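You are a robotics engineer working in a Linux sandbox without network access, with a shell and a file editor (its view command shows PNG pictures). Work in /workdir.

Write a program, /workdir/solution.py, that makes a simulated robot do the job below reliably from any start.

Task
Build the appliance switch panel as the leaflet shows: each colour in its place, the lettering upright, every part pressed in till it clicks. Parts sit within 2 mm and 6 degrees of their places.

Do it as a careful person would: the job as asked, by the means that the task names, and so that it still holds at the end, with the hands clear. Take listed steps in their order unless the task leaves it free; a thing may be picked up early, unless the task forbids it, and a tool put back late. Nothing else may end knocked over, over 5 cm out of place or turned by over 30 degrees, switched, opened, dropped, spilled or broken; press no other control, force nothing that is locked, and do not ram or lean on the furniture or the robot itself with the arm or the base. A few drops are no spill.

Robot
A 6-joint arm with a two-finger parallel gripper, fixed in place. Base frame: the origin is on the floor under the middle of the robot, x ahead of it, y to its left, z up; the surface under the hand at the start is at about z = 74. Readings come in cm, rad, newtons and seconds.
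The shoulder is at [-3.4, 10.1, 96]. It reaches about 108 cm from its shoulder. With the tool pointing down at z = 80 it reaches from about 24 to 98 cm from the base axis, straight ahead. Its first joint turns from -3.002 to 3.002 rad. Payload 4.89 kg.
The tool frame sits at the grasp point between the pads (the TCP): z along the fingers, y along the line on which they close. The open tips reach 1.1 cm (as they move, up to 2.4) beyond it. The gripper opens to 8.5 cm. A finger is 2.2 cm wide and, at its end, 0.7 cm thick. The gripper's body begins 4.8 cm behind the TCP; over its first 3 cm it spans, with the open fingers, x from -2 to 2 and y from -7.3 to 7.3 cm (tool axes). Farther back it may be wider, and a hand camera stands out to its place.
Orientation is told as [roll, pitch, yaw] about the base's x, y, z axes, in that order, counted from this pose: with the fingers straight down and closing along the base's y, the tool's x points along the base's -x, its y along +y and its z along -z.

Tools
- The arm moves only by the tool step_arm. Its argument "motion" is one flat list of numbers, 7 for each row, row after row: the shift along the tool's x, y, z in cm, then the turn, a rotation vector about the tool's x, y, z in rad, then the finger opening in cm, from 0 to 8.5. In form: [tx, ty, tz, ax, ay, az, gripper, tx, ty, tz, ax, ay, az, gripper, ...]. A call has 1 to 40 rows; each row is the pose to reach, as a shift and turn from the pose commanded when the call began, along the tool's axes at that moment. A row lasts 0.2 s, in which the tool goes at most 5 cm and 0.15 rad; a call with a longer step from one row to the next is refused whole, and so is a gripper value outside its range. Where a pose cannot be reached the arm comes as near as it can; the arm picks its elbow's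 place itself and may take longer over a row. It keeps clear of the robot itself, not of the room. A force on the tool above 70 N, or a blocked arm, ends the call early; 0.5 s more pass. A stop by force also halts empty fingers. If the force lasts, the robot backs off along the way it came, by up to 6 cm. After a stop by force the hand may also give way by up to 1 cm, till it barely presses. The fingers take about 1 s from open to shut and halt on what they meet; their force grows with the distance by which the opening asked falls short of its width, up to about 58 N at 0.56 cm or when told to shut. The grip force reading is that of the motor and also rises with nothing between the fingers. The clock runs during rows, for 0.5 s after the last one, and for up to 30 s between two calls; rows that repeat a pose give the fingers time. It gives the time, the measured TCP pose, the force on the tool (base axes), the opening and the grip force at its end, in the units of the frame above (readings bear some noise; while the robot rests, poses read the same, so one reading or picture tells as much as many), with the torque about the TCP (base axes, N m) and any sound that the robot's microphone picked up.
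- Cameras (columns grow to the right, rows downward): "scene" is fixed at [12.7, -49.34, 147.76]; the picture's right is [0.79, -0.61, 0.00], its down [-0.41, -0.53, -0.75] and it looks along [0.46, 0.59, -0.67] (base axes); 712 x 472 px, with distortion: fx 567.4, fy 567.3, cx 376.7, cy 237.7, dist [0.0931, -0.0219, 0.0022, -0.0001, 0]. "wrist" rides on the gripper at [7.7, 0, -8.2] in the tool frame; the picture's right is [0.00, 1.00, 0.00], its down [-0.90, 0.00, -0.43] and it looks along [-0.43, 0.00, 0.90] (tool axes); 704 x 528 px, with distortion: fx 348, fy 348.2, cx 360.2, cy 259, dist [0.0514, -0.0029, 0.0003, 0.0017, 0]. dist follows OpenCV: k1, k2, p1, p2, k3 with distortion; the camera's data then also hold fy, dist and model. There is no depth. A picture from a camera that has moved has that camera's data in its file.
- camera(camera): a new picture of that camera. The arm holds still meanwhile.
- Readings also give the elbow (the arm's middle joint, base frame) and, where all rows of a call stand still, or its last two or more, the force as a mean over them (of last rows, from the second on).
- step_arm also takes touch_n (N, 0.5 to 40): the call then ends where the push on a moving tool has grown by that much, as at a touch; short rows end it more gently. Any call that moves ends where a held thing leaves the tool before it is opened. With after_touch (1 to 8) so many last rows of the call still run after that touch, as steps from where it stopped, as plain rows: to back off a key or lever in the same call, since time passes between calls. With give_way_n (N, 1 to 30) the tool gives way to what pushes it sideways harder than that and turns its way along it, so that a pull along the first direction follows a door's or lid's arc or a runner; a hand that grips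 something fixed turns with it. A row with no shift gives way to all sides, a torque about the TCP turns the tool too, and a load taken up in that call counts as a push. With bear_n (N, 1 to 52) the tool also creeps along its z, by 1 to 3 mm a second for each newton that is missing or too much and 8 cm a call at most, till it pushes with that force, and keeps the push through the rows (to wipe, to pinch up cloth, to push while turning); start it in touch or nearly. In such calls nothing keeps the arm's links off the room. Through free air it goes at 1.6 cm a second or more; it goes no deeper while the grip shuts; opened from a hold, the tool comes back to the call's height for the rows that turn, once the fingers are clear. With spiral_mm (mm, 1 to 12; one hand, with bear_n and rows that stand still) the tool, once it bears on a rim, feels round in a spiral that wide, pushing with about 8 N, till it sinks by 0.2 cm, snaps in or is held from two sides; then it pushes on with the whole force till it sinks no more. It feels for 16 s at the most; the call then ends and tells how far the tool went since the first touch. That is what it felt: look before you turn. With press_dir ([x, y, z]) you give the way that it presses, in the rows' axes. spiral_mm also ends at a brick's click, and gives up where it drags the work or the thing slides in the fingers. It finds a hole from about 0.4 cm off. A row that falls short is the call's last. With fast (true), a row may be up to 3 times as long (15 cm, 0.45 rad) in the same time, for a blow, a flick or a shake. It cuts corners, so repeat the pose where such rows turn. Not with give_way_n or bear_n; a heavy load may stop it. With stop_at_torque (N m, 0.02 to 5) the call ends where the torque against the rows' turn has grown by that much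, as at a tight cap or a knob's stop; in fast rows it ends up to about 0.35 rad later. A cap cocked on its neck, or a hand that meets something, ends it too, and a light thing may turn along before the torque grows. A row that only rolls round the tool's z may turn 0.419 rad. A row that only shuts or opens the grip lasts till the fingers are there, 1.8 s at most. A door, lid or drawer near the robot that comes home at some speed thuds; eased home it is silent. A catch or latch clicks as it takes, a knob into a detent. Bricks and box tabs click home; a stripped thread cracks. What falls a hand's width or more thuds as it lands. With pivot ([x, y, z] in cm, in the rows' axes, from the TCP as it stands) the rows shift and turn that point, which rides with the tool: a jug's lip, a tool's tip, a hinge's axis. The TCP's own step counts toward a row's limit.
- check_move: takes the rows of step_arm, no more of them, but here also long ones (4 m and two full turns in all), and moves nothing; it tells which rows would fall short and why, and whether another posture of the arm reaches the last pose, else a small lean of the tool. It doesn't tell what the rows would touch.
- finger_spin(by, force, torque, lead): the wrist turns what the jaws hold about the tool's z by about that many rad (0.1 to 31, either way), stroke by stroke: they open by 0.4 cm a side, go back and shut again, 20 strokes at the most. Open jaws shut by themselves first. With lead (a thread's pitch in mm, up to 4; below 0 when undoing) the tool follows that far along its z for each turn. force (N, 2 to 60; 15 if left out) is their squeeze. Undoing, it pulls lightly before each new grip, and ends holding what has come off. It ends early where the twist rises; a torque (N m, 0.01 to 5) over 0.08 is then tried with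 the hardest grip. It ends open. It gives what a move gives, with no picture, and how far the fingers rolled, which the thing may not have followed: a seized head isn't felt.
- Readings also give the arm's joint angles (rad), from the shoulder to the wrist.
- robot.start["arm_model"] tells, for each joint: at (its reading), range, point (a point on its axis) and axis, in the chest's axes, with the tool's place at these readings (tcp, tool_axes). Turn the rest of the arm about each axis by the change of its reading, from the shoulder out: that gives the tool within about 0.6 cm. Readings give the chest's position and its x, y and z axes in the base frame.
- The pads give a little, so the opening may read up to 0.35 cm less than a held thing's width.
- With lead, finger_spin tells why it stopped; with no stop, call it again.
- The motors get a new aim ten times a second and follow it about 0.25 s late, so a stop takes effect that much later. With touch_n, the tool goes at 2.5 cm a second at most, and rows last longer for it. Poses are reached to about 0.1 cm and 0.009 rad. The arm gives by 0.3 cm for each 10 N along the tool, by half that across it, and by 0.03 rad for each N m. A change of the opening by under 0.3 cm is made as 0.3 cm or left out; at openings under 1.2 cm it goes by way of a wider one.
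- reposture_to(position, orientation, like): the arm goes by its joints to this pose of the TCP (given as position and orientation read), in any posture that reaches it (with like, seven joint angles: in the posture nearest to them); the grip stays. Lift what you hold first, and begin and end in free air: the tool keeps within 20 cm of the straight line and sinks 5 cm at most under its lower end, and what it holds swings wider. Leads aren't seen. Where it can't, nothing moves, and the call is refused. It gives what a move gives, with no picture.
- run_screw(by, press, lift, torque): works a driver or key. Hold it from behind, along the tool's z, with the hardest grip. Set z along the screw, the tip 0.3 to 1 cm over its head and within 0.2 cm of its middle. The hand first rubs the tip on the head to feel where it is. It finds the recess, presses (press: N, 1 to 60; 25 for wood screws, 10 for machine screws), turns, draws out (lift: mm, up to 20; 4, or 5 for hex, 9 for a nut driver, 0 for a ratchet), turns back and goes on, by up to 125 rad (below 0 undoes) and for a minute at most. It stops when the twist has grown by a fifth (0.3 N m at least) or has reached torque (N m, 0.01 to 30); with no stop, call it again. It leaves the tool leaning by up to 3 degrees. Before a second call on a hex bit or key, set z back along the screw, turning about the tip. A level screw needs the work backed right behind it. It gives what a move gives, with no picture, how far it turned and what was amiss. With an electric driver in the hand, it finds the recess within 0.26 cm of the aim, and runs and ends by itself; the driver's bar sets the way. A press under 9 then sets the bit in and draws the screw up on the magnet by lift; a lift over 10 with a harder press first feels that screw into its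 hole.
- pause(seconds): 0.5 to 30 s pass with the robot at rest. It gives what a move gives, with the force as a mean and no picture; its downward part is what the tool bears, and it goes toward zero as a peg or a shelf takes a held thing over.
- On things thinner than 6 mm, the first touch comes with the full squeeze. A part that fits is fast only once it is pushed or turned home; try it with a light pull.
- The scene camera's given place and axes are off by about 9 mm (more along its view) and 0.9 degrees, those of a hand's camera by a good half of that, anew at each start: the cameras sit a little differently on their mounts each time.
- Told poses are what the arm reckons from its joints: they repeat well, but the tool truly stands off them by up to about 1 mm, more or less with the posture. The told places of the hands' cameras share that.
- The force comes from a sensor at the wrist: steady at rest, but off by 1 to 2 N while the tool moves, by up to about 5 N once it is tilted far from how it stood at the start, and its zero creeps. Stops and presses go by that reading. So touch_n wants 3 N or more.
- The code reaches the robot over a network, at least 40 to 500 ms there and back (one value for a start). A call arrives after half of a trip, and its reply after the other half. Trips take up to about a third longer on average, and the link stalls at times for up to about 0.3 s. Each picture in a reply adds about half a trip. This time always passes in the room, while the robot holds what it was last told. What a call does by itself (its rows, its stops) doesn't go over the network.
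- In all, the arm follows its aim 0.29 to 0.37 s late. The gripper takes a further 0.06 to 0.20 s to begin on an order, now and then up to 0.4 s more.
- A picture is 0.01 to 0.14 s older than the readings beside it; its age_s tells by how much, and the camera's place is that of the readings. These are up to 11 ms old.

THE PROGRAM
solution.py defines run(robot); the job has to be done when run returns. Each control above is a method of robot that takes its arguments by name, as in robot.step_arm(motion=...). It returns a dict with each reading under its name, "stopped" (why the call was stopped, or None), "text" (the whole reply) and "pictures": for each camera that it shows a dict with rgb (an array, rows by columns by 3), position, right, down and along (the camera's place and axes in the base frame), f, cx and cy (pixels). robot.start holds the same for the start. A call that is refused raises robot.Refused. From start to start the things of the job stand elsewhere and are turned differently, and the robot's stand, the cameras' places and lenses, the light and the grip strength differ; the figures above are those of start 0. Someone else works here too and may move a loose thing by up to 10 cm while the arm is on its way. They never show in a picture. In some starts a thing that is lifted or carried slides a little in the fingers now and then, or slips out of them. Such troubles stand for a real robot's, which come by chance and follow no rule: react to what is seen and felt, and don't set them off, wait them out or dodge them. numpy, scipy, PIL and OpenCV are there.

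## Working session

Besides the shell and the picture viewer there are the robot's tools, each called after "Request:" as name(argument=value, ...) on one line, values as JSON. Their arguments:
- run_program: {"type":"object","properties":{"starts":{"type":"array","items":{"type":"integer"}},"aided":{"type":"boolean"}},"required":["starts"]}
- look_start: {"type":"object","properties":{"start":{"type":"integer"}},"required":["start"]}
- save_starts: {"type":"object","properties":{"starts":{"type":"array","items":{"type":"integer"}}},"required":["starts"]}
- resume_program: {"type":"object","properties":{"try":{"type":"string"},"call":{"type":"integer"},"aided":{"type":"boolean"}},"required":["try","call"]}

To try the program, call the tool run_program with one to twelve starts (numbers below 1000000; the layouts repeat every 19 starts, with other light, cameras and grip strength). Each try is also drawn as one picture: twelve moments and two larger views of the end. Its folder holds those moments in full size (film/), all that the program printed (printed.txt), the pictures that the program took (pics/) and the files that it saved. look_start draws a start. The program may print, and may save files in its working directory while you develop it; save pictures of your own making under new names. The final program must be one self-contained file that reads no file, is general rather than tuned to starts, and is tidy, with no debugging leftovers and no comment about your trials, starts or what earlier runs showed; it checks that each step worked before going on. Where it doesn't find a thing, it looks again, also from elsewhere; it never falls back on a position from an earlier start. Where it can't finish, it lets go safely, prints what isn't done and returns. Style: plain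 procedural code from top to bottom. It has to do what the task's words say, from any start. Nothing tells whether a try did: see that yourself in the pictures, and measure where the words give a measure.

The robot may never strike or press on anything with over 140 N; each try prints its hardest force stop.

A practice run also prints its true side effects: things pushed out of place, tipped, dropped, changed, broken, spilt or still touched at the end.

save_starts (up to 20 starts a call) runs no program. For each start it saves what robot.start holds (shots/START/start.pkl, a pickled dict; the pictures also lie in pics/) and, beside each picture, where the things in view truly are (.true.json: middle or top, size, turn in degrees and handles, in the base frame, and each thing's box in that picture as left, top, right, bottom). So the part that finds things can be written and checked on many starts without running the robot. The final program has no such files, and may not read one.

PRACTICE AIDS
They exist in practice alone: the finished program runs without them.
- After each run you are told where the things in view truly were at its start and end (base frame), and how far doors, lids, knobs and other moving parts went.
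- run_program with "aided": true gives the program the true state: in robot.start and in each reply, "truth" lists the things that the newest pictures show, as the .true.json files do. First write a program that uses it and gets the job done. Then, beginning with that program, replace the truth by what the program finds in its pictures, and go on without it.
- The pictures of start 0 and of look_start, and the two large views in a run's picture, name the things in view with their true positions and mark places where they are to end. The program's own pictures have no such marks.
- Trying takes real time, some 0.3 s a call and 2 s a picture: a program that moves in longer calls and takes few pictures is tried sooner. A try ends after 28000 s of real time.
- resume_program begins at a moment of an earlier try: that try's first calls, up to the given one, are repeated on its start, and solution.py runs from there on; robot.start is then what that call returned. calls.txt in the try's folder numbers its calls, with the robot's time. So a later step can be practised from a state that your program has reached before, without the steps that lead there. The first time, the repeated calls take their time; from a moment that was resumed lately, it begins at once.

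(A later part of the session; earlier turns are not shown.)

```bash
cd /workdir && cat src/e_*.py src/f_*.py
```

```text
# ---------------------------------------------------------------- finding things

# Colours in log space: hue in degrees, strength and its spread, spread across the hue,
# and lightness against the table nearby with its spread.
COLOURS = {
    "table": (49, 0.35, 0.06, 0.02, -0.03, 0.18),
    "dark": (30, 0.03, 0.09, 0.04, -0.85, 0.26),
    "pale": (45, 0.0, 0.08, 0.035, 0.28, 0.3),
    "wood": (60, 0.21, 0.04, 0.02, 0.12, 0.15),
    "hole": (45, 0.32, 0.12, 0.06, -0.8, 0.45),
    "brown": (34, 0.36, 0.11, 0.035, -0.15, 0.28),
    "red": (6, 0.85, 0.22, 0.08, 0.15, 0.28),
    "orange": (51, 0.87, 0.22, 0.09, 0.28, 0.25),
    "yellow": (83, 1.05, 0.3, 0.07, 0.3, 0.25),
    "green": (137, 0.6, 0.16, 0.14, -0.1, 0.3),
    "blue": (237, 0.55, 0.16, 0.08, 0.05, 0.3),
}
# Each part's telling colour, and the colours that a surface can be taken for.
TINTS = {name: SHAPES[name]["solids"][2 if name in MODULES else 0]["colour"] for name in SMALL + PLATES}
ALIKE = {"wood": ["wood", "pale", "brown"], "hole": ["hole", "dark", "brown"], "dark": ["dark", "hole"],
         "red": ["red", "orange", "brown"], "orange": ["orange", "red", "yellow", "brown"]}


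def hue_axes(colour):
    return rot(Z * COLOURS[colour][0] * DEG)[:2, :2].astype(np.float32)


TABLE_CHROMA = hue_axes("table")[:, 0] * COLOURS["table"][1]


def chroma_and_light(image):
    logs = np.log(image + 8)
    return logs[..., :2] - logs[..., 1:], logs.max(-1)


def colour_cast(view):
    """The camera's tint, from the bare table that fills most of the view."""
    chroma = chroma_and_light(view["image"])[0][view["free"]][::7]
    usual = np.median(chroma, 0)
    for _ in range(3):
        usual = np.median(chroma[norm(chroma - usual) < 0.1], 0)
    return usual - TABLE_CHROMA


def colour_evidence(view):
    """For each colour a map that is positive where a pixel has it and is not bare table."""
    chroma, light = chroma_and_light(view["image"])
    chroma = chroma - state["cast"]
    bare = ((norm(chroma - TABLE_CHROMA) < 0.12) & view["free"]).astype(np.float32)
    sums = cv2.resize(np.dstack([light * bare, bare]), None, fx=1 / 8, fy=1 / 8, interpolation=cv2.INTER_AREA)
    sums = cv2.GaussianBlur(sums, (0, 0), 5) + 0.02 * sums.mean((0, 1)) + np.float32([5e-4, 1e-4])
    light = light - cv2.resize(sums[..., 0] / sums[..., 1], bare.shape[::-1])
    glaring = view["image"].min(-1) > 228
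    chroma[glaring], light[glaring] = 0, np.maximum(light[glaring], 0.5)
    costs = {}
    for colour, (_, strength, along, across, lightness, spread) in COLOURS.items():
        turned = cv2.transform(chroma, hue_axes(colour).T)
        costs[colour] = 0.5 * (((turned[..., 0] - strength) / along) ** 2 + (turned[..., 1] / across) ** 2
                               + ((light - lightness) / spread) ** 2)
    bar = np.minimum(costs["table"] - 1, 4.5)
    evidence = {colour: np.clip(bar - cost, -2.5, 3.5) for colour, cost in costs.items()}
    return {**evidence, "table": np.clip(4.5 - costs["table"], -2.5, 3.5), "light": light}


def middle(model):
    return (model["corners"].min(0) + model["corners"].max(0)) / 2


def radius(model):
    return norm(model["corners"] - middle(model)).max()


def standing(model, R):
    """The model's pose when it is turned by R and touches z = 0, over the origin."""
    return pose(-R @ middle(model) * [1, 1, 0] - Z * (model["corners"] @ R[2]).min(), R)


def resting(model, up):
    """The model's pose at rest on z = 0, with its axis 'up' on top."""
    faces = ConvexHull(model["corners"] - middle(model)).equations
    under = faces[np.argmax(faces[:, :3] @ up / faces[:, 3])]
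    return standing(model, Rotation.align_vectors([-Z], [under[:3]])[0].as_matrix())


def rests(name):
    """Ways to lie on the table, each with the turn in degrees after which it looks the same."""
    side = rot(Z * 7.5 * DEG) @ X
    if name in MODULES:
        ways = (-Y, 360), (Z, 180), (X, 360), (-Z, 180)
    elif name == "carrier":
        ways = (Z, 180), (Y, 360), (X, 360), (-Z, 180)
    elif name == "grommet":
        ways = (Z, 1), (side, 360), (side + 0.5 * Z, 360), (-Z, 1)
    elif name == "knob":
        ways = (Z, 1), (side, 180), (-Z, 1)
    else:
        ways = (Z, 180), (X, 180), (-X, 180), (-Z, 180)
    return [(resting(SHAPES[name], up), turns) for up, turns in ways]


RESTS = {name: rests(name) for name in SMALL}


def turned_about(T, point, angle):
    return pose(point, rot(Z * angle)) @ shifted(T, -point)


def window(view, centre, half, cells):
    """The evidence within half cm of a point, resampled to so many cells for each cm."""
    uv = pixels(view, centre)
    zoom = cells * apply(inv(view["eye"]), centre)[2] / view["f"]
    size = 2 * int(half * cells * 1.25) + 1
    corner = uv - (size // 2) / zoom
    warp = np.c_[zoom * np.eye(2), -zoom * corner]
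    maps = {colour: cv2.warpAffine(values * view["free"], warp, (size, size))
            for colour, values in view["evidence"].items()}
    return {"view": view, "maps": maps, "corner": corner, "zoom": zoom, "cells": cells}


def stamp(maps, model, uv, eye_height):
    """Slides a model's silhouette, given by its corners' pixels about a centre, over evidence maps.
    Returns the best score and the centre's pixel there."""
    half = min(int(np.abs(uv).max()) + 4, (min(maps["table"].shape) - 1) // 2)
    labels = np.zeros((2 * half + 1,) * 2, np.uint8)
    pieces = np.split(uv + half, np.cumsum([len(body["corners"]) for body in model["solids"]])[:-1])
    colours = list(dict.fromkeys(body["colour"] for body in model["solids"]))
    for body, piece in sorted(zip(model["solids"], pieces),
                              key=lambda pair: -np.abs(pair[0]["corners"][[0, -1], 2] - eye_height).min()):
        paint(labels, piece, 1 + colours.index(body["colour"]))
    rim = (cv2.dilate(labels, np.ones((7, 7), np.uint8)) > 0) & (labels == 0)
    scores = 0
    for index, colour in enumerate(colours, 1):
        inside = (labels == index).astype(np.float32)
        kernel = inside - rim * np.float32(0.5 * inside.sum() / max(1, (labels > 0).sum()))
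        scores = scores + cv2.matchTemplate(maps[colour], kernel, cv2.TM_CCORR)
    _, score, _, at = cv2.minMaxLoc(scores)
    return score, np.array(at) + half


def correlate(patch, model, T):
    """The best score for the model, turned as in T, anywhere in a window, and its pose there."""
    view, centre = patch["view"], apply(T, middle(model))
    uv = pixels(view, np.vstack([centre, apply(T, model["corners"])]))
    eye_height = apply(inv(T), view["eye"][:3, 3])[2]
    score, at = stamp(patch["maps"], model, (uv[1:] - uv[0]) * patch["zoom"], eye_height)
    found = on_level(view, [at / patch["zoom"] + patch["corner"]], centre[2])[0]
    return score / patch["cells"] ** 2, shifted(T, found - centre)


def plan_view(views, centre, half, colours, cell=0.35):
    """The views' mean evidence on a level grid about centre; rows run along y, columns along x."""
    steps = np.arange(-half, half, cell)
    grid = centre + np.dstack([*np.meshgrid(steps, steps), np.zeros((len(steps),) * 2)])
    sums, count = dict.fromkeys(colours, 0), 0.01
    for view in views:
        uv = pixels(view, grid)
        seen = in_picture(view, uv).astype(np.float32)
        count = count + seen
        for colour in colours:
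            sums[colour] = sums[colour] + sample(view["evidence"][colour], uv) * seen
    return grid, {colour: sums[colour] / count for colour in colours}


def search_flat(views, model, centre, span, turns=(-180, 180)):
    """The pose of a large, flat thing whose marked face is level with centre, within span cm of it."""
    colours = {"table"} | {body["colour"] for body in model["solids"]}
    grid, maps = plan_view(views, centre, span + radius(model) + 2, colours)
    cell = grid[0, 1, 0] - grid[0, 0, 0]

    def trial(degrees):
        R = rot(Z * degrees * DEG)
        score, (column, row) = stamp(maps, model, (model["corners"] @ R.T)[:, :2] / cell, 100)
        return score, degrees, pose(grid[row, column] * [1, 1, 0] + Z * TABLE, R)

    rough = max(map(trial, np.arange(*turns, 6)), key=first)[1]
    return max(map(trial, rough + np.arange(-4, 5)), key=first)[2]


def find_plate(views, name, centre, span):
    """The frame or the cover, on its stand or on the table."""
    model, turns = SHAPES[name], (-180, 180) if name == "frame" else (-90, 90)
    T = search_flat(views, model, centre * [1, 1, 0] + Z * (TABLE + 1.8), span, turns)
    view = max(views, key=lambda view: share_in_sight(view, name, shifted(T, Z)))
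    T = best_shift(view, model, shifted(T, Z), 0.6, np.arange(-0.9, 2, 0.3))
    T, match = fit_pose([view], model, T, [0.3, 0.3, 0.3, 0.08, 0.08, 0.03], (5, 4, 3, 3, 2, 2, 1.5, 1, 1))
    return {"name": name, "pose": T, "match": match, "sight": share_in_sight(view, name, T)}


def end_odds(view, name, T):
    """Below 1 if the upper end of a standing round part looks like its other end.
    A grommet has a slightly darker disc on its top, a knob a black bore in its underside."""
    if name not in ROUND or abs(T[2, 2]) < 0.8:
        return 1
    end = Z * SHAPES[name]["corners"][:, 2].max() * (T[2, 2] > 0)
    ring = np.array([rot(Z * angle) @ X for angle in np.arange(0, 360, 30) * DEG])
    inner, outer = (np.median(sample(view["evidence"]["light"], pixels(view, apply(T, ring * size + end))))
                    for size in (0.2, 0.66))
    marked = np.clip((outer - inner) / (0.05 if name == "grommet" else 0.35), 0, 1)
    return 0.6 + 0.4 * (marked if (name == "grommet") == (T[2, 2] > 0) else 1 - marked)


def search(view, names, centre, span):
    """The likeliest of the named things, at rest within span cm of centre."""
    size = max(radius(SHAPES[name]) for name in names)
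    patch = window(view, centre, size + span + 0.5, 20 / size)
    level = pose([*centre[:2], state["box"][2, 3]])
    trials = []
    for name in names:
        for index, (rest, turns) in enumerate(RESTS[name]):
            score, T = max((correlate(patch, SHAPES[name], level @ pose(R=rot(Z * yaw)) @ rest)
                            for yaw in np.arange(0, turns, 15) * DEG), key=first)
            odds = 1 if index == 0 else 0.8
            trials.append((score * odds, odds, name, T))
    found = []
    for _, odds, name, T in sorted(trials, key=first, reverse=True)[:6]:
        model = SHAPES[name]
        centre = apply(T, middle(model))
        patch = window(view, centre, size + 1, 30 / size)
        score, T = max((correlate(patch, model, turned_about(T, centre, yaw * DEG)) for yaw in range(-9, 10, 3)),
                       key=first)
        T, match = fit_pose([view], model, T, [0.3, 0.3, 0.01, 0.02, 0.02, 0.1])
        area = (silhouette(view, name, T) & view["free"]).sum() * (patch["zoom"] / patch["cells"]) ** 2
        found.append({"name": name, "pose": T, "match": match,
                      "rank": score * odds * (0.5 + match) * end_odds(view, name, T),
                      "real": score > 1.3 * max(area, 1) and match > (0.35 if odds == 1 else 0.55),
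                      "sight": share_in_sight(view, name, T)})
    return max(found, key=lambda thing: thing["rank"])


def crossing(starts, ends):
    """The point nearest to some lines, and its mean distance from them."""
    ways = unit(ends - starts)
    across = np.eye(3) - ways[:, :, None] * ways[:, None]
    point = np.linalg.solve(across.sum(0) + 0.002 * np.eye(3),
                            (across @ starts[..., None]).sum(0)[:, 0] + 0.002 * ends.mean(0))
    return point, norm((across @ (point - starts)[..., None])[..., 0]).mean()


def search_freely(views, name, centre, span):
    """The named thing, turned any way, within span cm of a point that several views show."""
    model, size, random = SHAPES[name], radius(SHAPES[name]), np.random.default_rng(0)
    patches = [window(view, centre, size + span + 0.5, (30 if name in PLATES else 16) / size) for view in views]
    eyes = np.array([view["eye"][:3, 3] for view in views])

    def by_colour(point, R):
        scores, poses = zip(*(correlate(patch, model, pose(point - R @ middle(model), R)) for patch in patches))
        ends, options = np.array([apply(T, middle(model)) for T in poses]), []
        for left_out in range(-1, len(views)):
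            used = np.arange(len(views)) != left_out
            point, miss = crossing(eyes[used], ends[used])
            options.append((np.dot(scores, used) / (1 + (miss / 0.4) ** 2), point, R))
        return max(options, key=first)

    def by_edges(score, point, R):
        T, match = fit_pose(views, model, pose(point - R @ middle(model), R), [0.4, 0.4, 0.6, 0.15, 0.15, 0.15],
                            (5, 4, 3, 3, 2, 1.5, 1, 1))
        return match * np.mean([end_odds(view, name, T) for view in views]) * max(score, 0) ** 0.3, score, match, T

    turns = Rotation.from_quat(random.normal(size=(20000, 4))).as_matrix()
    turns = turns[turns[:, 2, 2] > (0.75 if name in PLATES else -1)][:1200]
    found = []
    for best in sorted((by_colour(centre, R) for R in turns), key=first, reverse=True)[:100]:
        found.append(by_edges(*best))
        for spread in np.linspace(8, 2, 30) * DEG:
            best = max(best, by_colour(best[1], rot(random.normal(0, spread, 3)) @ best[2]), key=first)
        found.append(by_edges(*best))
        if len(found) > 24 and max(found, key=first)[2] > 0.8:
            break
    _, score, _, T = max(found, key=first)
    if name in SMALL:  # these look much the same upside down
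        found += [by_edges(score, apply(T, middle(model) + along * Z), T[:3, :3] @ rot(axis * np.pi))
                  for axis in (X, Y) for along in (-0.8, -0.4, 0, 0.4, 0.8)]
    _, _, match, T = max(found, key=first)
    return {"name": name, "pose": T, "match": match, "sight": max(share_in_sight(view, name, T) for view in views)}


def outlines(name, T):
    return [apply(T, body["corners"]) for body in SHAPES[name]["solids"]]


def silhouette(view, name, T):
    mask = np.zeros(view["free"].shape, np.uint8)
    for corners in outlines(name, T):
        paint(mask, pixels(view, corners))
    return mask > 0


def share_in_sight(view, name, T):
    return in_picture(view, pixels(view, apply(T, SHAPES[name]["samples"][:, 0]))).mean()


def head_lightness(view, T):
    """How light the upper face of a module's head is, against the table."""
    points = lattice(np.linspace(-1, 1, 6), np.linspace(-1, 1, 6), np.linspace(-1, 1, 6)) * 0.7
    up = np.argmax(np.abs(T[2, :3]))
    points[:, up] = np.sign(T[2, up])
    uv = pixels(view, apply(T, points * [1.5, 1.2, 0.49] + Z * 0.66))
    return np.median(sample(view["evidence"]["light"], uv))


def peaks(density):
    """The pixels at which a map is high and highest, from the highest down."""
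    rows, columns = np.nonzero((density == cv2.dilate(density, np.ones((9, 9)))) & (density > 0.3))
    return sorted(zip(columns, rows), key=lambda at: -density[at[::-1]])


def in_reach(point):
    return norm((point - state["arm"]["points"][0])[:2]) < 106 and point[0] > 20


def small_parts(view, centre, reach):
    """The small parts that a view shows on the table within reach cm of centre.
    A module that lies on its head hides its colour and is taken for the one that is wanted."""
    vivid = np.max([view["evidence"][colour] for colour in set(TINTS.values())], 0) > 1
    scale = view["f"] / norm(view["eye"][:3, 3] - centre)
    wanted, parts = "dimmer" if state["wanted"] == "fan" else state["wanted"], []
    for column, row in peaks(cv2.GaussianBlur((vivid & view["free"]).astype(np.float32), (0, 0), 0.6 * scale)):
        seed = on_level(view, [(column, row)], TABLE + 1.2)[0]
        if norm((seed - centre)[:2]) > reach or not in_reach(seed) or not view["free"][row, column]:
            continue
        amount = {colour: (values > 1).sum() / 16 for colour, values in window(view, seed, 3.5, 4)["maps"].items()}
        names = [name for name in SMALL if name not in MODULES and amount[TINTS[name]] > 1]
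        if amount["dark"] + amount["hole"] > 1.5:
            names += [name for name in MODULES if name != "fan" and (amount[TINTS[name]] > 0.4 or name == wanted)]
        if not names or amount["table"] < 10:
            continue
        part = search(view, names, seed, 1.5)
        if part["real"]:
            view = block_out(view, outlines(part["name"], part["pose"]), 1)
            if part["name"] in MODULES and wanted in MODULES and part["pose"][2, 2] < -0.7:
                part["name"] = state["wanted"]
            elif part["name"] == "dimmer":
                part["lights"] = [head_lightness(view, part["pose"])]
            parts.append(part)
    return parts


# ---------------------------------------------------------------- keeping clear

def hand_balls(opening):
    """Rows (x, y, z, radius) that cover the hand, in the tool frame."""
    inner, heights = opening / 2, finger_reach(opening) - np.arange(0, 4, 0.75)
    finger = np.vstack([lattice([-1.1, -0.4, 0.4, 1.1], [inner, inner + 0.4, inner + 0.75], heights, [0]),
                        lattice([-0.8, 0, 0.8], [inner + 1.45], heights - 0.2, [0]),
                        [[0, inner + 1.4, heights[0] - 5.4, 1.9], [0, 5.3, -7, 2], [0, 2, -7, 2.2]]])
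    body = lattice([0], [0], [-11, -15, -19], [4.3])
    others = [[8.2, 0, -8.8, 2.6], [4.5, 0, -9, 2.6], [-4.6, 0, -8.3, 2.6], [0, 0, -24, 6.5]]
    return np.vstack([finger, finger * [1, -1, 1, 1], body, others])


def obstacles(but=None):
    """A box or a cylinder around each solid of each known thing: inverse poses, half sizes, and which are round."""
    frames, halves, cylinders = [], [], []
    for thing in state["fixed"] + state["loose"]:
        if thing is not but:
            for body in SHAPES[thing["name"]]["solids"]:
                frames.append(inv(thing["pose"] @ pose(middle(body))))
                halves.append(np.ptp(body["corners"], axis=0) / 2)
                cylinders.append(body["round"])
    return np.reshape(frames, (-1, 4, 4)), np.reshape(halves, (-1, 1, 3)), np.array(cylinders, bool)


def distances(points, blocks):
    """From each point to the nearest obstacle."""
    frames, halves, cylinders = blocks
    local = np.abs(points @ frames[:, :3, :3].transpose(0, 2, 1) + frames[:, None, :3, 3])
    local[cylinders, :, :2] = norm(local[cylinders, :, :2])[..., None] * [1, 0]
    outside = local - halves
    return (norm(np.maximum(outside, 0)) + np.minimum(outside.max(-1), 0)).min(0, initial=99)


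def clearance(T, opening, blocks, load=()):
    """The least gap from arm, hand and load (points in the tool frame) to an obstacle, and to the table."""
    q = joints_for(T)
    if q is None:
        return -9, -9
    hand, joints = hand_balls(opening), forward(q)[1]
    arm = np.vstack([joints[4], np.linspace(joints[3], joints[2], 5)])
    points = np.vstack([apply(T, hand[:, :3]), arm, apply(T, np.reshape(load, (-1, 3)))])
    radii = np.r_[hand[:, 3], np.full(len(arm), 7), np.zeros(len(load))]
    return (distances(points, blocks) - radii).min(), (points[:, 2] - radii).min() - TABLE


def load_points():
    if state["held"] is None:
        return ()
    points = SHAPES[state["held"]["name"]]["samples"][:, 0]
    return apply(state["held"]["pose"], points[::1 + len(points) // 100])


def raised(T, height):
    return shifted(T, Z * max(0, height - T[2, 3]))


def route(target, opening):
    """The corners of a low, free way to the target that rises and sinks only straight up and down."""
    start, blocks, load = state["aim"], obstacles(), load_points()
    axis = state["arm"]["points"][0]
    for height in min(start[2, 3], target[2, 3]) + np.array([0, 2, 4, 6, 9, 12, 16, 21, 27]):
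        A, B = raised(start, height), raised(target, height)
        halfway = between(A, B, 5)
        halfway = halfway[(len(halfway) - 1) // 2]
        outward = unit((halfway[:3, 3] - axis) * [1, 1, 0])
        for corners in ([A, B], [A, shifted(halfway, 12 * outward), B], [A, shifted(halfway, -12 * outward), B]):
            rows = [T for a, b in zip(corners, corners[1:]) for T in between(a, b, 2)]
            gaps = (clearance(T, opening, blocks, load) for T in rows[len(rows) // 2:] + rows[:len(rows) // 2])
            if all(gap > 1 and height_gap > 4.3 for gap, height_gap in gaps):
                return corners
    raise Stuck("no free way")


def go(*targets, **options):
    if not move(*targets, **options):
        raise Stuck(state["reply"]["stopped"])


def travel(target, opening=None):
    """Goes to a pose in free air."""
    true_up()
    corners = route(target, max(state["reply"]["width"], opening or 0))
    if corners[0][2, 3] > state["aim"][2, 3] + 0.1 and opening not in (None, state["opening"]):
        go(corners[0])
    go(*corners, target, target, opening=opening)


def rise(by):
    """Straight up, or as nearly so as the arm reaches."""
    inward = -unit((state["tool"][:3, 3] - state["arm"]["points"][0]) * [1, 1, 0])
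    ends = [shifted(state["aim"], Z * by + inward * back) for back in (0, 0.5, -0.5, 1, -1, 2, -2)]
    go(next((T for T in ends if joints_for(T) is not None), ends[0]), step=2)
```

```bash
cd /workdir && cat src/g_*.py
```

```text
# ---------------------------------------------------------------- keeping track of the table

def place(thing):
    return apply(thing["pose"], middle(SHAPES[thing["name"]]))


def apart(a, b):
    return norm((a - b)[..., :2])


def inside_box(points):
    return np.abs(apply(inv(state["box"]), points)[..., :2]).max(-1) < 7.03


def without(view, things, margin=1):
    return block_out(view, [piece for thing in things for piece in outlines(thing["name"], thing["pose"])], margin)


def take_view():
    view = make_view(state["robot"].camera(camera="wrist")["pictures"]["wrist"], state["reply"]["width"])
    if state["cast"] is None:
        state["cast"] = colour_cast(view)
    return {**view, "evidence": colour_evidence(view)}


def view_pose(point, distance, yaw, pitch):
    """The tool pose from which the hand camera faces a point."""
    camera = pose(point, rot(Z * yaw) @ rot(Y * pitch * DEG) @ DOWN @ state["mount"][:3, :3])
    return camera @ pose(-Z * distance) @ inv(state["mount"])


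def look_at(point, distance, turn=0.0):
    """A view of a point from about that far, with the hand turned about so much from facing outward."""
    blocks = obstacles()
    for farther, aside, pitch in lattice([0, 4, 9], [turn, 0, 0.8, -0.8], [10, 0, -10, -20, 25, 40]):
        T = view_pose(point, distance + farther, 0.8 * bearing(point) + aside, pitch)
        gap, height = clearance(T, 8.5, blocks)
        if gap > 2 and height > 5:
            travel(T, 8.5)
            return take_view()
    raise Stuck("no place to look from")


def find_box():
    """Finds the box, and from several views of it the camera's true place on the hand."""
    for x, y, z in ((48, 5, 112), (52, -12, 110), (52, 22, 110), (60, 5, 110)):
        state.update(skew=np.zeros(6), cast=None, fixed=[])
        travel(pose((x, y, z), rot(Y * 10 * DEG) @ DOWN), 8.5)
        view = take_view()
        box = search_flat([view], BOX, np.array([x + 14, y, TABLE + 1.5]), 35)
        seen = best_shift(view, BOX, box, 1.2, np.arange(-2, 2.1))
        if fit_pose([view], BOX, seen, [0.5, 0.5, 0.5, 0.02, 0.02, 0.03])[1] < 0.52:
            continue
        state["fixed"], views = [{"name": "box", "pose": box}], []
        for yaw, pitch, distance in ((0, 0, 27), (90, 0, 19), (150, 8, 24), (0, 28, 21), (-90, 0, 19), (-45, -20, 22)):
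            T = view_pose(box[:3, 3] + 3 * Z, distance, yaw * DEG, pitch)
            if joints_for(T) is not None:
                travel(T)
                views.append(take_view())
        state["box"], match = calibrate(views, box)
        if match > 0.7:
            state["fixed"] = [{"name": "box", "pose": state["box"]}]
            return
    raise Stuck("the box was not found")


def forget(thing):
    state["loose"] = [other for other in state["loose"] if other is not thing]


def named(name, things):
    return [thing for thing in things if thing["name"] == name]


def note_plate(views, name, centre, span):
    """Looks for the frame or the cover and enters it in the map; at first sight, also its stand."""
    others = [thing for thing in state["fixed"] if thing["name"] != "stand"]
    others += [thing for thing in state["loose"] if thing["name"] in PLATES and thing["name"] != name]
    plate = find_plate([without(view, others) for view in views], name, centre, span)
    if plate["match"] < 0.6 or plate["sight"] < 0.3:
        return []
    state["loose"] = [thing for thing in state["loose"] if thing["name"] != name] + [plate]
    if plate["pose"][2, 3] > TABLE + 0.6 and all(stand["of"] != name for stand in named("stand", state["fixed"])):
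        foot = pose([*place(plate)[:2], TABLE], state["box"][:3, :3])
        state["fixed"].append({"name": "stand", "of": name, "pose": foot})
    return [plate]


def name_pale_modules():
    """The dimmer and the fan module differ only in that the dimmer's head is lighter."""
    pale = sorted((thing for thing in state["loose"] if "lights" in thing), key=lambda thing: -np.mean(thing["lights"]))
    lights = [np.mean(thing["lights"]) for thing in pale]
    if len(pale) == 2 and lights[0] > lights[1] + 0.2:
        state["mid_light"] = np.mean(lights)
    for thing in pale:
        lighter = thing is pale[0] and (len(pale) > 1 or lights[0] > state["mid_light"])
        thing["name"] = "dimmer" if lighter and not named("dimmer", state["fixed"]) else "fan"


def lamp_contrast(view, T):
    """Positive if a rocker's white lamp is at the +x end, negative if it is at the other."""
    patch = lattice(np.linspace(0.55, 0.75, 3), np.linspace(-0.35, 0.35, 9), [1.4])
    ends = [sample(view["image"], pixels(view, apply(T, patch * [end, 1, 1]))).min(-1) for end in (1, -1)]
    return np.percentile(ends[0], 30) - np.percentile(ends[1], 30)


def upright(thing):
    return thing["pose"][2, 2] > (0.7 if thing["name"] in PLATES else 0.9)


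def tell_ends(view, part, twins=()):
    """Settles which way round a part lies whose ends have the same outline: by its lamp, else as it lay before."""
    name, T = part["name"], part["pose"]
    if name == "knob":
        if abs(T[2, 2]) < 0.8 and any(T[:3, 2] @ twin["pose"][:3, 2] < -0.5 for twin in twins):
            part["pose"] = T @ pose(1.4 * Z, rot(X * np.pi))
    elif upright(part):
        turned = any(T[:3, 0] @ twin["pose"][:3, 0] < 0 for twin in twins)
        if lamp_contrast(view, T) < 0 if name in ROCKERS else turned:
            part["pose"] = spun(T, np.pi)


def note_small_parts(view, centre, reach, close=False):
    """Enters the parts that a view shows in the map; a close view also strikes out what has gone."""
    view = without(view, state["fixed"] + [thing for thing in state["loose"] if thing["name"] in PLATES])
    found = small_parts(view, centre, reach)
    earlier = [thing for thing in state["loose"] if thing["name"] in SMALL]
    for part in found:
        twins = [old for old in earlier if apart(place(old), place(part)) < 1.8]
        earlier = [old for old in earlier if not any(old is twin for twin in twins)]
        if twins and part["sight"] < min(0.8, twins[0]["sight"]):
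            continue
        for twin in twins:
            forget(twin)
            if "lights" in part:
                part["lights"] += twin.get("lights", [])
        tell_ends(view, part, twins)
        state["loose"].append(part)
    for old in earlier:
        if close and apart(place(old), centre) < reach - 2 and share_in_sight(view, old["name"], old["pose"]) > 0.85:
            forget(old)
    name_pale_modules()
    return found


def note(name, view, centre, close):
    """Enters in the map what a view shows of the named part and, if that is small, of its neighbours."""
    if name in PLATES:
        return note_plate([view], name, centre, 12 if close else 20)
    return note_small_parts(view, centre, 11 if close else 22, close)


def unexplained(view, name):
    """The view with little weight on colours that known things account for, and with a map of how
    thickly the named part's colours still lie."""
    known = {colour: np.zeros(view["free"].shape, np.uint8) for colour in COLOURS}
    for thing in state["fixed"] + state["loose"]:
        for body, corners in zip(SHAPES[thing["name"]]["solids"], outlines(thing["name"], thing["pose"])):
            for colour in ALIKE.get(body["colour"], [body["colour"]]):
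                paint(known[colour], pixels(view, corners))
    for frame in named("frame", state["fixed"]):
        for side in (1, -1):  # the inside of the box looks dark through the windows
            corners = lattice([1.26 * side, 4.95 * side], [-5, 5], [0.8])
            paint(known["dark"], pixels(view, apply(frame["pose"], corners)))
    view = without(view, named("leaflet", state["fixed"]))
    evidence = dict(view["evidence"])
    for colour, mask in known.items():
        covered = cv2.dilate(mask, np.ones((7, 7)))
        evidence[colour] = np.where(covered, np.minimum(evidence[colour], 0.8), evidence[colour])
    own = np.max([evidence[colour] for colour in {TINTS[name], SHAPES[name]["solids"][0]["colour"]}], 0)
    blur = 0.4 * radius(SHAPES[name]) * view["f"] / (view["eye"][2, 3] - TABLE)
    density = cv2.GaussianBlur(((own > 1) & view["free"]).astype(np.float32), (0, 0), blur)
    return {**view, "evidence": evidence, "density": density}


def densest(views, centre, span):
    """The point near centre at which the views' density maps agree best."""
    steps = np.arange(-span, span + 0.1, 0.4)
    points = lattice(steps + centre[0], steps + centre[1], TABLE + np.arange(0.7, 9, 0.4))
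    grid = points.reshape(len(steps), -1, 3)
    return points[np.prod([sample(view["density"], pixels(view, grid)) + 0.02 for view in views], 0).argmax()]


def odd_spots(views, name):
    """Places where the views show the named part's colours and nothing known is, the plainest first."""
    options, spots = [], []
    for view in views:
        density = unexplained(view, name)["density"]
        for column, row in peaks(density):
            high, low = (on_level(view, [(column, row)], TABLE + height)[0] for height in (6, 1.5))
            options.append((density[row, column], high if np.abs(high - state["box"][:3, 3])[:2].max() < 7.5 else low))
    for _, spot in sorted(options, key=first, reverse=True):
        if in_reach(spot) and all(apart(spot, other) > 2 + radius(SHAPES[name]) / 2 for other in spots):
            spots.append(spot)
    return spots


def find_astray(name, spots):
    """Looks at each spot from three sides for a part that does not lie flat on the table."""
    size = radius(SHAPES[name])
    others = [thing for thing in state["fixed"] + state["loose"] if thing["name"] in SMALL]
    for spot in spots:
        views = []
        for turn in (-1.3, 1.3, 0):
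            with suppress(Stuck):
                views.append(unexplained(look_at(spot, 20 + size, turn), name))
        if len(views) < 2:
            continue
        part = search_freely(views, name, spot if name in PLATES else densest(views, spot, 3), 1.5 + 0.6 * size)
        if name in PLATES:
            real = part["match"] > 0.72
        else:
            distinct = all(norm(place(part) - place(thing)) > 1 for thing in others)
            real = distinct and part["match"] > 0.58 - 0.04 * state["surveys"]
            tell_ends(views[-1], part)
        if real and part["sight"] > 0.6:
            state["loose"].append(part)
            return part
    return None


def survey():
    """Looks over the whole table around the box, each time from other places; returns the views."""
    count, state["surveys"] = state["surveys"], state["surveys"] + 1
    offset = np.array([[0, 0, 0], [4, 10, 0], [-6, -10, 0]])[count % 3]
    box, views, points = state["box"][:3, 3], [], []
    for x, y in ((-16, -36), (-16, -12), (-16, 12), (-16, 36), (13, 36), (13, 12), (13, -12), (13, -36)):
        point = box + offset + [x, y, 0]
        with suppress(Stuck):
            views.append(look_at(point, 34, 0.35 * count - 0.3 * bearing(point)))
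            points.append(point)
    if not views:
        raise Stuck("the table cannot be seen")
    if not named("leaflet", state["fixed"]):
        state["fixed"].append({"name": "leaflet", "pose": search_flat(views, LEAFLET_FOOT, box, 40, (-24, 25))})
    for name in reversed(PLATES):
        if not named(name, state["fixed"]):
            note_plate(views, name, box, 50)
    for view, point in zip(views, points):
        note_small_parts(view, point, 26)
    return views


def confirm(guess, turn):
    """Looks at a mapped part from close by; returns it as it now lies, or None if it is not there."""
    name, centre = guess["name"], place(guess)
    known = named(name, state["loose"])
    note(name, look_at(centre, 27 if name in PLATES else 20, turn), centre, close=True)
    forget(guess)
    for part in named(name, state["loose"]):
        if all(part is not old for old in known) and apart(place(part), centre) < 5:
            if part["sight"] > 0.7 and (name in SMALL or part["pose"][2, 2] > np.cos(3 * DEG)):
                return part
            forget(part)
            return find_astray(name, [place(part)])
    return None


def in_surplus(thing):
    name = thing["name"]
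    return name in SMALL and len(named(name, state["loose"] + state["fixed"])) > list(map(first, STEPS)).count(name)


def recheck_surplus():
    """Where the map holds more parts of a kind than the kit does, one was mistaken. Looks at them closely and,
    if that does not settle it, strikes out the one that matches worst."""
    for thing in filter(in_surplus, sorted(state["loose"], key=itemgetter("match"))):
        with suppress(Stuck):
            note_small_parts(look_at(place(thing), 20, 0.6 * state["surveys"] - 1.2), place(thing), 11, close=True)
    for thing in filter(in_surplus, sorted(state["loose"], key=itemgetter("match"))):
        forget(thing)


def locate(name):
    """A loose part of that name, freshly seen from close by."""
    state["wanted"] = name
    for attempt in range(12):
        known, turn = named(name, state["loose"]), (0, 0, 0.9, -0.9)[(attempt + state["mishaps"]) % 4]
        if known:
            guess = min(known, key=lambda thing: (thing["sight"] < 0.8, apart(place(thing), state["tool"][:3, 3])))
            part = confirm(guess, turn)
            if part:
                return part
            if len(named(name, state["loose"])) >= len(known):
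                continue
            views, last_seen = [look_at(place(guess), 34, turn + 0.5)], [place(guess)]
            if attempt < 3:
                note(name, views[0], place(guess), close=False)
        elif state["surveys"] < 3:
            views, last_seen = survey(), []
            recheck_surplus()
        else:
            break
        if len(named(name, state["loose"])) < max(1, len(known)):
            part = find_astray(name, odd_spots(views, name)[:4 - len(last_seen)] + last_seen)
            if part:
                return part
    raise Stuck("it was not found")
```

```bash
cd /workdir && cat src/h_*.py src/i_*.py
```

```text
# ---------------------------------------------------------------- picking and placing

def grip_pose(tips, closing, approach, width):
    """The tool pose with the fingertips about a point, closed to that width."""
    return pose(tips - approach * finger_reach(width), np.c_[np.cross(closing, approach), closing, approach])


def poses_alike(part):
    """The part's pose, and for a round part others that look the same."""
    if part["name"] not in ROUND:
        return [part["pose"]]
    if abs(part["pose"][2, 2]) > 0.9:
        return [spun(part["pose"], angle) for angle in np.arange(0, 180, 20) * DEG]
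    return [spun(part["pose"], np.arctan2(-part["pose"][2, 0], part["pose"][2, 1]))]


def fitting_grips(part):
    """Grips from straight above an upright part, with which it can be put in its place."""
    hold = FITTING[part["name"]]
    for T in poses_alike(part):
        for side, aside in lattice([1, -1], ASIDES.get(part["name"], [0])):
            tool = T @ grip_pose(hold["tips"] + aside * Y, side * X, -Z, hold["width"])
            yield {"tool": tool, "part": T, "width": hold["width"], "cost": abs(aside)}


def widest(name, axis):
    """A part's width along one of its axes, and the middle of the place where it is that wide."""
    corners = SHAPES[name]["corners"]
    along = corners @ axis
    ends = [corners[np.abs(along - end) < 0.015] for end in (along.min(), along.max())]
    return np.ptp(along), np.mean([(end.min(0) + end.max(0)) / 2 for end in ends], 0)


def leaning_grip(name, T, closing, lean, turn):
    """A grip across one of the part's level axes that leans about that axis, after which the part
    can be set down turned by so much about it. The fingertips stay off the table both times."""
    width, centre = widest(name, closing)
    up = unit(T[2, :3] - closing * (T[2, :3] @ closing))
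    approach = rot(closing * lean) @ -up
    tips = centre + 0.45 * approach
    for above in (up, rot(-closing * turn) @ up):
        lowest = tips @ above - 1.1 * abs(np.cross(closing, approach) @ above)
        tips = tips + above * max(0, (SHAPES[name]["corners"] @ above).min() + 0.25 - lowest)
    rest = resting(SHAPES[name], rot(-closing * turn) @ up)
    return {"tool": T @ grip_pose(tips, closing, approach, width), "part": T, "width": width, "rest": rest}


def level_axes(T, axes, slope):
    return [side * axis for axis in axes for side in (1, -1) if abs(T[2, :3] @ axis) < slope]


def turning_grips(part):
    """Grips that lean toward the part's top, so that up to a quarter turn brings the top further up.
    A low part, which leaves the hand less room to lean, is let go a little short of that."""
    name = part["name"]
    short = 0 if name in MODULES else 10 * DEG
    for T in poses_alike(part):
        for closing in level_axes(T, (X, Y), 0.3):
            tilt = np.arctan2(closing @ np.cross(Z, T[2, :3]), T[2, 2])
            for way in (1, -1) if abs(tilt) > 160 * DEG else (np.sign(tilt),):
                turn = way * min(abs(tilt), np.pi / 2)
                for share in (0.33, 0.4, 0.48, 0.56, 0.63):
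                    grip = leaning_grip(name, T, closing, -turn * share, turn)
                    rest = standing(SHAPES[name], grip["rest"][:3, :3] @ rot(-closing * way * short))
                    balls = hand_balls(grip["width"])[-7:]
                    room = min((apply(tool, balls[:, :3])[:, 2] - balls[:, 3]).min()
                               for tool in (rest @ inv(T) @ grip["tool"], shifted(grip["tool"], -Z * TABLE)))
                    if room > 0.7:
                        yield {**grip, "rest": rest, "cost": -0.3 * min(room, 2)}


def shifting_grips(part):
    """Grips with which a part can be lifted just as it lies: across two of its faces or, where it is
    hemmed in, a plain pinch from above."""
    name = part["name"]
    for T in poses_alike(part):
        for closing in level_axes(T, (X, Y, Z), 0.62):
            for degrees in (0, 15, -15, 30, -30):
                cost = abs(degrees) / 50 + 0.5 * abs(closing[2]) + 2 * abs(T[2, :3] @ closing)
                yield {**leaning_grip(name, T, closing, degrees * DEG, 0), "cost": cost}
        corners, rest = apply(T, SHAPES[name]["corners"]), standing(SHAPES[name], T[:3, :3])
        level = unit(T[:3, np.abs(T[2, :3]).argmin()] * [1, 1, 0])
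        for quarters, askew, aside, depth in lattice(range(4), [0, 0.25, -0.25], [0, 0.8, -0.8], [0.45, 0.1]):
            closing = rot(Z * (quarters * np.pi / 2 + askew)) @ level
            width = np.ptp(corners @ closing)
            tool = grip_pose(place(part) + aside * np.cross(closing, Z) - depth * Z, closing, -Z, width)
            cost = 2.5 + abs(aside) - depth + 3 * abs(askew)
            yield {"tool": tool, "part": T, "width": width, "rest": rest, "cost": cost}


def swing(A, B):
    return norm(lean_and_yaw(A) - lean_and_yaw(B))


def best_grip(part, grips):
    """The grip, of those given, that leaves the hand most room; None if none leaves enough.
    Nothing but the part may lie in the way of the closing fingers."""
    blocks, options = obstacles(but=part), []
    for grip in grips:
        if joints_for(shifted(grip["tool"], 5 * Z)) is None:
            continue
        width = grip["width"]
        swept = lattice([-1, 0, 1], np.linspace(-1, 1, 11) * (width / 2 + 0.15), finger_reach(width) - np.arange(3))
        for play, cost in ((1.4, 0), (0.9, 0.6)):
            tool = shifted(grip["tool"], 0.15 * Z)
            gap, height = clearance(tool, width + play, blocks)
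            least = min(gap, distances(apply(tool, swept), blocks).min() + 0.08)
            if least > (0.05 if part["name"] in PLATES else 0.2) and height > 0.15:
                cost += grip["cost"] - min(gap, 1.2) + 0.05 * swing(tool, state["aim"])
                options.append((cost, {**grip, "opening": width + play, "gap": gap}))
    return min(options, key=first)[1] if options else None


def next_grip(part):
    """The grip that gets on with the job: for fitting if the part is upright, else for turning it."""
    return best_grip(part, fitting_grips(part) if upright(part) else turning_grips(part))


def feel_down(target, force=5, fine=0.3, last=1.2, up=Z):
    """Straight down to a pose, in fine steps for the last part; False if something is touched on the way."""
    true_up()
    rows = between(state["aim"], shifted(target, up * np.clip(state["aim"][2, 3] - target[2, 3], 0, last)), 0.5)
    return move(*rows, *between(rows[-1], target, fine), target, touch_n=force)


def pick(part, grip):
    """Takes hold of a part and lifts it. One that is to be fitted is first viewed between the fingers."""
    tool, model = grip["tool"], SHAPES[part["name"]]
    up = unit(Z - tool[:3, 1] * tool[2, 1])
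    travel(shifted(tool, 5 * up), grip["opening"])
    if not feel_down(tool, up=up):
        if state["tool"][2, 3] > tool[2, 3] + 0.25:
            raise Stuck("the fingers met something")
        go(shifted(state["aim"], 0.15 * Z))
    go(state["aim"], opening=0)
    width = state["reply"]["width"]
    under, over = (0.7, 0.3) if "rest" in grip else (0.22, 0.14)
    if not max(0.9, grip["width"] - under) < width < grip["width"] + over:
        raise Stuck("the fingers did not close on it")
    held = {**part, "pose": inv(tool) @ grip["part"]}
    held["pose"][[0, 2], 3] = (inv(state["tool"]) @ grip["part"])[[0, 2], 3]
    if "rest" not in grip:
        view = take_view()
        held["pose"][0, 3] = fit_in_hand(view, model, held["pose"], [0.1, 0.08, 0.02, 0.003, 0.003, 0.01])[0][0, 3]
        held["look"] = as_seen(view, model, view["tool"] @ held["pose"])
    forget(part)
    state["held"] = held
    if not move(shifted(state["aim"], 1.5 * Z), step=0.5, touch_n=25) and state["reply"]["width"] > 0.8:
        state["loose"].append(release(1.2))
        raise Stuck("it is held fast")
    check_hold(width)
    rise(2.5)
    check_hold(width)


def check_hold(width):
    if state["reply"]["width"] < width - 0.5:
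        raise Stuck("it slipped out of the fingers")


def release(play):
    """Opens the fingers by so much and lifts the hand clear; returns the part as it was left."""
    held, state["held"] = state["held"], None
    part = held and {**held, "pose": state["tool"] @ held["pose"]}
    go(state["aim"], opening=state["reply"]["width"] + play)
    rise(5)
    return part


def landing(rest, shunned):
    """A tool pose that sets the held part on a free spot of the table, lying as in rest;
    if possible, one from which it can be taken up again as it is needed."""
    held, blocks, here = state["held"], obstacles(), state["tool"][:3, 3]
    box = state["box"][:3, 3] * [1, 1, 0] + Z * TABLE
    spots = box + lattice(np.arange(-27, 16, 3), np.arange(-42, 43, 3), [0])
    room = distances(spots + 0.5 * Z, blocks) - radius(SHAPES[held["name"]])
    reach = apart(spots, state["arm"]["points"][0])
    over_box = (apart(np.linspace(here, spots, 12), box) < 11).mean(0)
    costs = apart(spots, here) + 100 * over_box + 6 * np.maximum(0, 5 - room) + 2 * np.maximum(0, reach - 68)
    for spot in shunned:
        room[apart(spots, spot) < 8] = 0
    usable, free = (room > 2) & (reach > 36) & (reach < 80), []
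    for spot in spots[usable][np.argsort(costs[usable])]:
        tools = [spun(pose(spot), yaw) @ rest @ inv(held["pose"]) for yaw in np.arange(0, 360, 20) * DEG]
        for tool in sorted(tools, key=lambda tool: swing(tool, state["aim"])):
            gap = clearance(tool, state["reply"]["width"] + 1.4, blocks)[0]
            if gap > 1.5 and joints_for(shifted(tool, 7 * Z)) is not None:
                free.append(tool)
                grip = next_grip({**held, "pose": tool @ held["pose"]})
                if grip and grip["gap"] > 1:
                    return tool
        if len(free) > 400:
            break
    if not free:
        raise Stuck("no free spot to set it down")
    return free[0]


def put_down(rest):
    """Sets the held part down on a free spot of the table."""
    shunned, width = [], state["reply"]["width"]
    while len(shunned) < 4:
        tool = landing(rest, shunned)
        travel(shifted(tool, 4.5 * Z))
        check_hold(width)
        feel_down(shifted(tool, -0.3 * Z), force=4, fine=0.2)
        check_hold(width)
        if state["tool"][2, 3] < tool[2, 3] + 0.8:
            break
        shunned.append(tool[:3, 3])
        rise(4)
    state["loose"].append(release(1.4))


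def way_out(part, blocks):
    """The level direction in which a part inside the box has most room to slide."""
    body = apply(part["pose"], SHAPES[part["name"]]["samples"][::4, 0])

    def room(way):
        path = np.vstack([body + step * way for step in (0.5, 1, 1.5, 2)])
        gaps = distances(path, blocks) * inside_box(path)
        return np.mean(gaps > 0.15) + 0.2 * gaps.mean()

    return max((rot(Z * yaw) @ X for yaw in np.arange(0, 360, 15) * DEG), key=room)


def drag(part):
    """Draws a part out of a tight spot in the box, under the shut fingertips."""
    blocks = obstacles(but=part)
    way, inward = way_out(part, blocks), unit((state["box"][:3, 3] - place(part)) * [1, 1, 0])
    top = np.r_[place(part)[:2], apply(part["pose"], SHAPES[part["name"]]["corners"])[:, 2].max()]
    options = []
    for ahead, aside, yaw in lattice([0, 0.8, 1.6], [0, 0.4, 0.8], np.arange(0, 360, 15) * DEG):
        tool = grip_pose(top + ahead * way + aside * inward, rot(Z * yaw) @ Y, -Z, 0)
        gap = clearance(tool, 0, blocks)[0]
        if gap > 0.1:
            options.append((norm(ahead * way + aside * inward) - 3 * min(gap, 0.4), tool))
    if not options:
        raise Stuck("the fingers cannot get at it")
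    tool = min(options, key=first)[1]
    travel(shifted(tool, 5 * Z), 0)
    feel_down(shifted(tool, -0.9 * Z), force=4, fine=0.2, last=1.5)
    go(shifted(state["aim"], -0.1 * Z))
    move(shifted(state["aim"], 2 * way), step=0.25, touch_n=8)
    rise(5)


def make_room(part):
    """Moves a part that cannot be gripped as needed to a better spot, or else one of its neighbours."""
    near = [thing for thing in state["loose"] if thing["name"] in SMALL
            and apart(place(thing), place(part)) < radius(SHAPES[part["name"]]) + 6]
    for thing in sorted(near, key=lambda thing: apart(place(thing), place(part))):
        grip = best_grip(thing, shifting_grips(thing))
        if grip:
            pick(thing, grip)
            return put_down(grip["rest"])
        if thing is part and inside_box(place(part)):
            return drag(part)
    raise Stuck("the fingers cannot get at it")


def fetch(name, home):
    """Gets a part of that name into the hand, held for fitting, unless it already lies in its seat."""
    for _ in range(7):
        part = locate(name)
        grip = next_grip(part)
        if grip is None:
            if upright(part) and apart(place(part), apply(state["box"], home)) < 0.5:
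                return
            make_room(part)
            continue
        pick(part, grip)
        if upright(part):
            return
        put_down(grip["rest"])
    raise Stuck("it could not be set upright")


# ---------------------------------------------------------------- fitting parts

def panel_shape():
    """The box with all that is fitted in it so far, as one shape."""
    solids = list(BOX["solids"])
    for thing in fitted():
        home = np.array(thing["home"])
        for body in SHAPES[thing["name"]]["solids"]:
            edges, planes = body["edges"].copy(), body["planes"].copy()
            edges[:, :2] += home
            planes[:, 3] += planes[:, :3] @ home
            solids.append({**body, "corners": body["corners"] + home, "edges": edges, "planes": planes})
    return shape(solids, 0.4)


def find_held(view):
    """The held part's pose in the tool frame and its match. It may have slid or swung between the pads."""
    model, expected = state["held"]["look"], state["held"]["pose"]
    options = [fit_in_hand(view, model, expected, [0.08, 0.01, 0.06, 0.002, 0.01, 0.003])]
    for degrees in (0, 8, -8, 18, -18) if options[0][1] < 0.75 else ():
        T = view["tool"] @ nudged(expected, np.r_[0, 0, 0, Y * degrees * DEG])
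        T = inv(view["tool"]) @ best_shift(view, model, T, 0.9, (-0.5, 0, 0.5))
        T[1, 3] = expected[1, 3]
        T, match = fit_in_hand(view, model, T, [0.3, 0.01, 0.3, 0.002, 0.08, 0.003])
        options.append((T, match - 0.15))
    return max(options, key=lambda option: option[1])


def line_up(home, panel):
    """Hovers over the part's place and works out, from part and panel in one picture, the tool pose
    that takes it home."""
    held = state["held"]
    name, box, width = held["name"], state["box"], state["reply"]["width"]
    turns = (0,) if name in MODULES + PLATES else (0, np.pi)
    turn = min(turns, key=lambda turn: swing(spun(box @ pose(home), turn) @ inv(held["pose"]), state["aim"]))
    goal = spun(box @ pose(home), turn) @ inv(held["pose"])
    travel(shifted(goal, Z * FITTING[name]["hover"]))
    for _ in range(3):
        check_hold(width)
        view = take_view()
        held["pose"], match = find_held(view)
        view = block_out(view, outlines(name, view["tool"] @ held["pose"]), 3)
        box, panel_match = fit_pose([view], panel, state["box"], [0.12, 0.12, 0.08, 0.002, 0.002, 0.005])
        if match < 0.35 or panel_match < 0.35:
            raise Stuck("part and panel could not be made out together")
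        earlier, goal = goal, spun(box @ pose(home), turn) @ inv(held["pose"])
        slide = apply(held["pose"], FITTING[name]["tips"])[2] - finger_reach(width)
        if norm(lean_and_yaw(goal)[:2]) > 8 * DEG or abs(slide) > 0.35:
            raise Stuck("it has slid in the fingers")
        change = difference(goal, earlier)
        if norm(change[:3]) < 0.4 and norm(change[3:]) < 3 * DEG:
            break
        go(*[shifted(goal, Z * FITTING[name]["hover"])] * 2, touch_n=6)
    return goal


def push(lowest, limit):
    """Pushes down in small steps till a click, till the force reaches the limit, or till the tool has
    sunk to the lowest height; then eases off."""
    for _ in range(12):
        if state["clicked"] or state["reply"]["wrist_force"][2] > limit or state["tool"][2, 3] < lowest:
            break
        if not move(shifted(state["aim"], -0.35 * Z), step=0.18):
            break
    move(raised(state["aim"], state["tool"][2, 3]), step=0.5)


def press_home(name, home):
    """Presses on a part with the shut fingertips. A plate that hangs on its seat's rim is first rubbed
    round till it drops in."""
    goal = state["box"] @ pose(home) @ grip_pose(SHAPES[name]["corners"][:, 2].max() * Z, Y, -Z, 0)
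    inside, rim = goal[2, 3] + FITTING[name]["inside"], FITTING[name]["rim"]
    travel(shifted(goal, 4 * Z), 0)
    feel_down(shifted(goal, -0.2 * Z), fine=0.2, last=rim + 0.6)
    for sizes in (np.linspace(0.05, 0.2, 24), np.linspace(0.2, 0.3, 36)):
        if name in PLATES and inside < state["tool"][2, 3] < goal[2, 3] + rim + 0.2:
            centre = pose([*goal[:2, 3], state["aim"][2, 3]], goal[:3, :3])
            circles = [shifted(centre, rot(Z * 30 * DEG * i) @ X * size) for i, size in enumerate(sizes)]
            move(*circles, centre, centre, bear_n=4)
    if state["tool"][2, 3] < inside:
        push(goal[2, 3] - 0.3, 52)
    rise(4)


def insert(home, panel):
    """Puts the held part into its seat, pushes it in as far as the grip allows and lets go."""
    name = state["held"]["name"]
    rim, inside = FITTING[name]["rim"], FITTING[name]["inside"]
    if name == "cover":  # the fingers in its windows come down on the rockers, so it is let go there
        inside = rim + 0.25
    for attempt in range(3):
        goal = line_up(home, panel)
        feel_down(shifted(goal, -0.1 * Z), force=7, fine=0.15, last=rim + 0.45)
        check_hold(FITTING[name]["width"])
        height = state["tool"][2, 3] - goal[2, 3]
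        if height < inside:
            break
        if attempt and height < rim + 0.3:
            move(state["aim"], state["aim"], bear_n=22, spiral_mm=3)
            if state["clicked"] or state["tool"][2, 3] - goal[2, 3] < inside:
                break
        rise(1.5)
    else:
        raise Stuck("it does not go into its seat")
    if name != "cover":
        push(goal[2, 3] - 0.12, 38)
    state["loose"].append(release(0.7))


def fitted():
    return [thing for thing in state["fixed"] if "home" in thing]


def refasten():
    """A push on one part can pop another out of its seat. While a pop has not been answered by a click,
    presses on the uppermost plate and on the parts fitted after it."""
    plate, layer = [], []
    for thing in fitted():
        plate, layer = ([thing], []) if thing["name"] in PLATES else (plate, [thing] + layer)
    for thing in plate + layer + plate:
        if state["latched"] < len(fitted()):
            state["clicked"] = False
            press_home(thing["name"], thing["home"])


def recover():
    """After a step that failed: sets down what is held, or notes where it fell, and lifts the hand."""
    held = state["held"]
    state["aim"] = state["tool"]
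    if held and state["reply"]["width"] > 0.8:
        rise(3)
        put_down(resting(SHAPES[held["name"]], (state["tool"] @ held["pose"])[2, :3]))
    elif held:
        state["held"] = None
        spot = state["tool"][:3, 3] * [1, 1, 0] + Z * (TABLE + 1)
        state["loose"].append({**held, "pose": pose(spot), "sight": 1})
        rise(3)
    else:
        release(1.2 if state["opening"] == 0 else 0)


def fit_part(name, home):
    """Fetches one part and presses it into its place till it clicks, with fresh tries after mishaps."""
    panel, state["surveys"] = panel_shape(), 0
    for state["mishaps"] in range(TRIES):
        try:
            if state["mishaps"]:
                recover()
            fetch(name, home)
            state["clicked"] = False
            if state["held"]:
                insert(home, panel)
            if not state["clicked"]:
                press_home(name, home)
            if not state["clicked"]:
                raise Stuck("it did not click")
            break
        except TROUBLE:
            if state["mishaps"] == TRIES - 1:
                raise
    seated = {"name": name, "pose": state["box"] @ pose(home), "home": home}
    state["loose"] = [thing for thing in state["loose"] if apart(place(thing), place(seated)) > 2]
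    state["fixed"].append(seated)


def withdraw():
    """Lets go of whatever is still held and takes the hand up, clear of the work."""
    with suppress(*TROUBLE):
        recover()
    with suppress(*TROUBLE):
        if state["held"]:
            feel_down(pose([*state["tool"][:2, 3], TABLE], state["tool"][:3, :3]))
            release(1.4)
        travel(pose((48, state["tool"][1, 3] / 2, TABLE + 28), DOWN), 8.5)


def run(robot):
    tool, picture = reported_pose(robot.start), robot.start["pictures"]["wrist"]
    camera = pose(picture["position"], np.c_[picture["right"], picture["down"], picture["along"]])
    state.update(robot=robot, reply=robot.start, tool=tool, aim=tool, opening=8.5, mount=inv(tool) @ camera,
                 fixed=[], loose=[], held=None, wanted=None, surveys=0, clicked=False, latched=0, mid_light=0.36)
    read_arm_model(robot.start)
    steps = list(STEPS)
    try:
        find_box()
        survey()
        while steps:
            fit_part(*steps[0])
            steps.pop(0)
            with suppress(*TROUBLE):
                refasten()
    except TROUBLE as error:
        print(f"Stopped at the {steps[0][0]}: {error}. Not fitted: {', '.join(name for name, _ in steps)}.")
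    if state["latched"] < len(fitted()):
        print("A part was heard to pop out of its seat and has not clicked in again.")
    withdraw()
```

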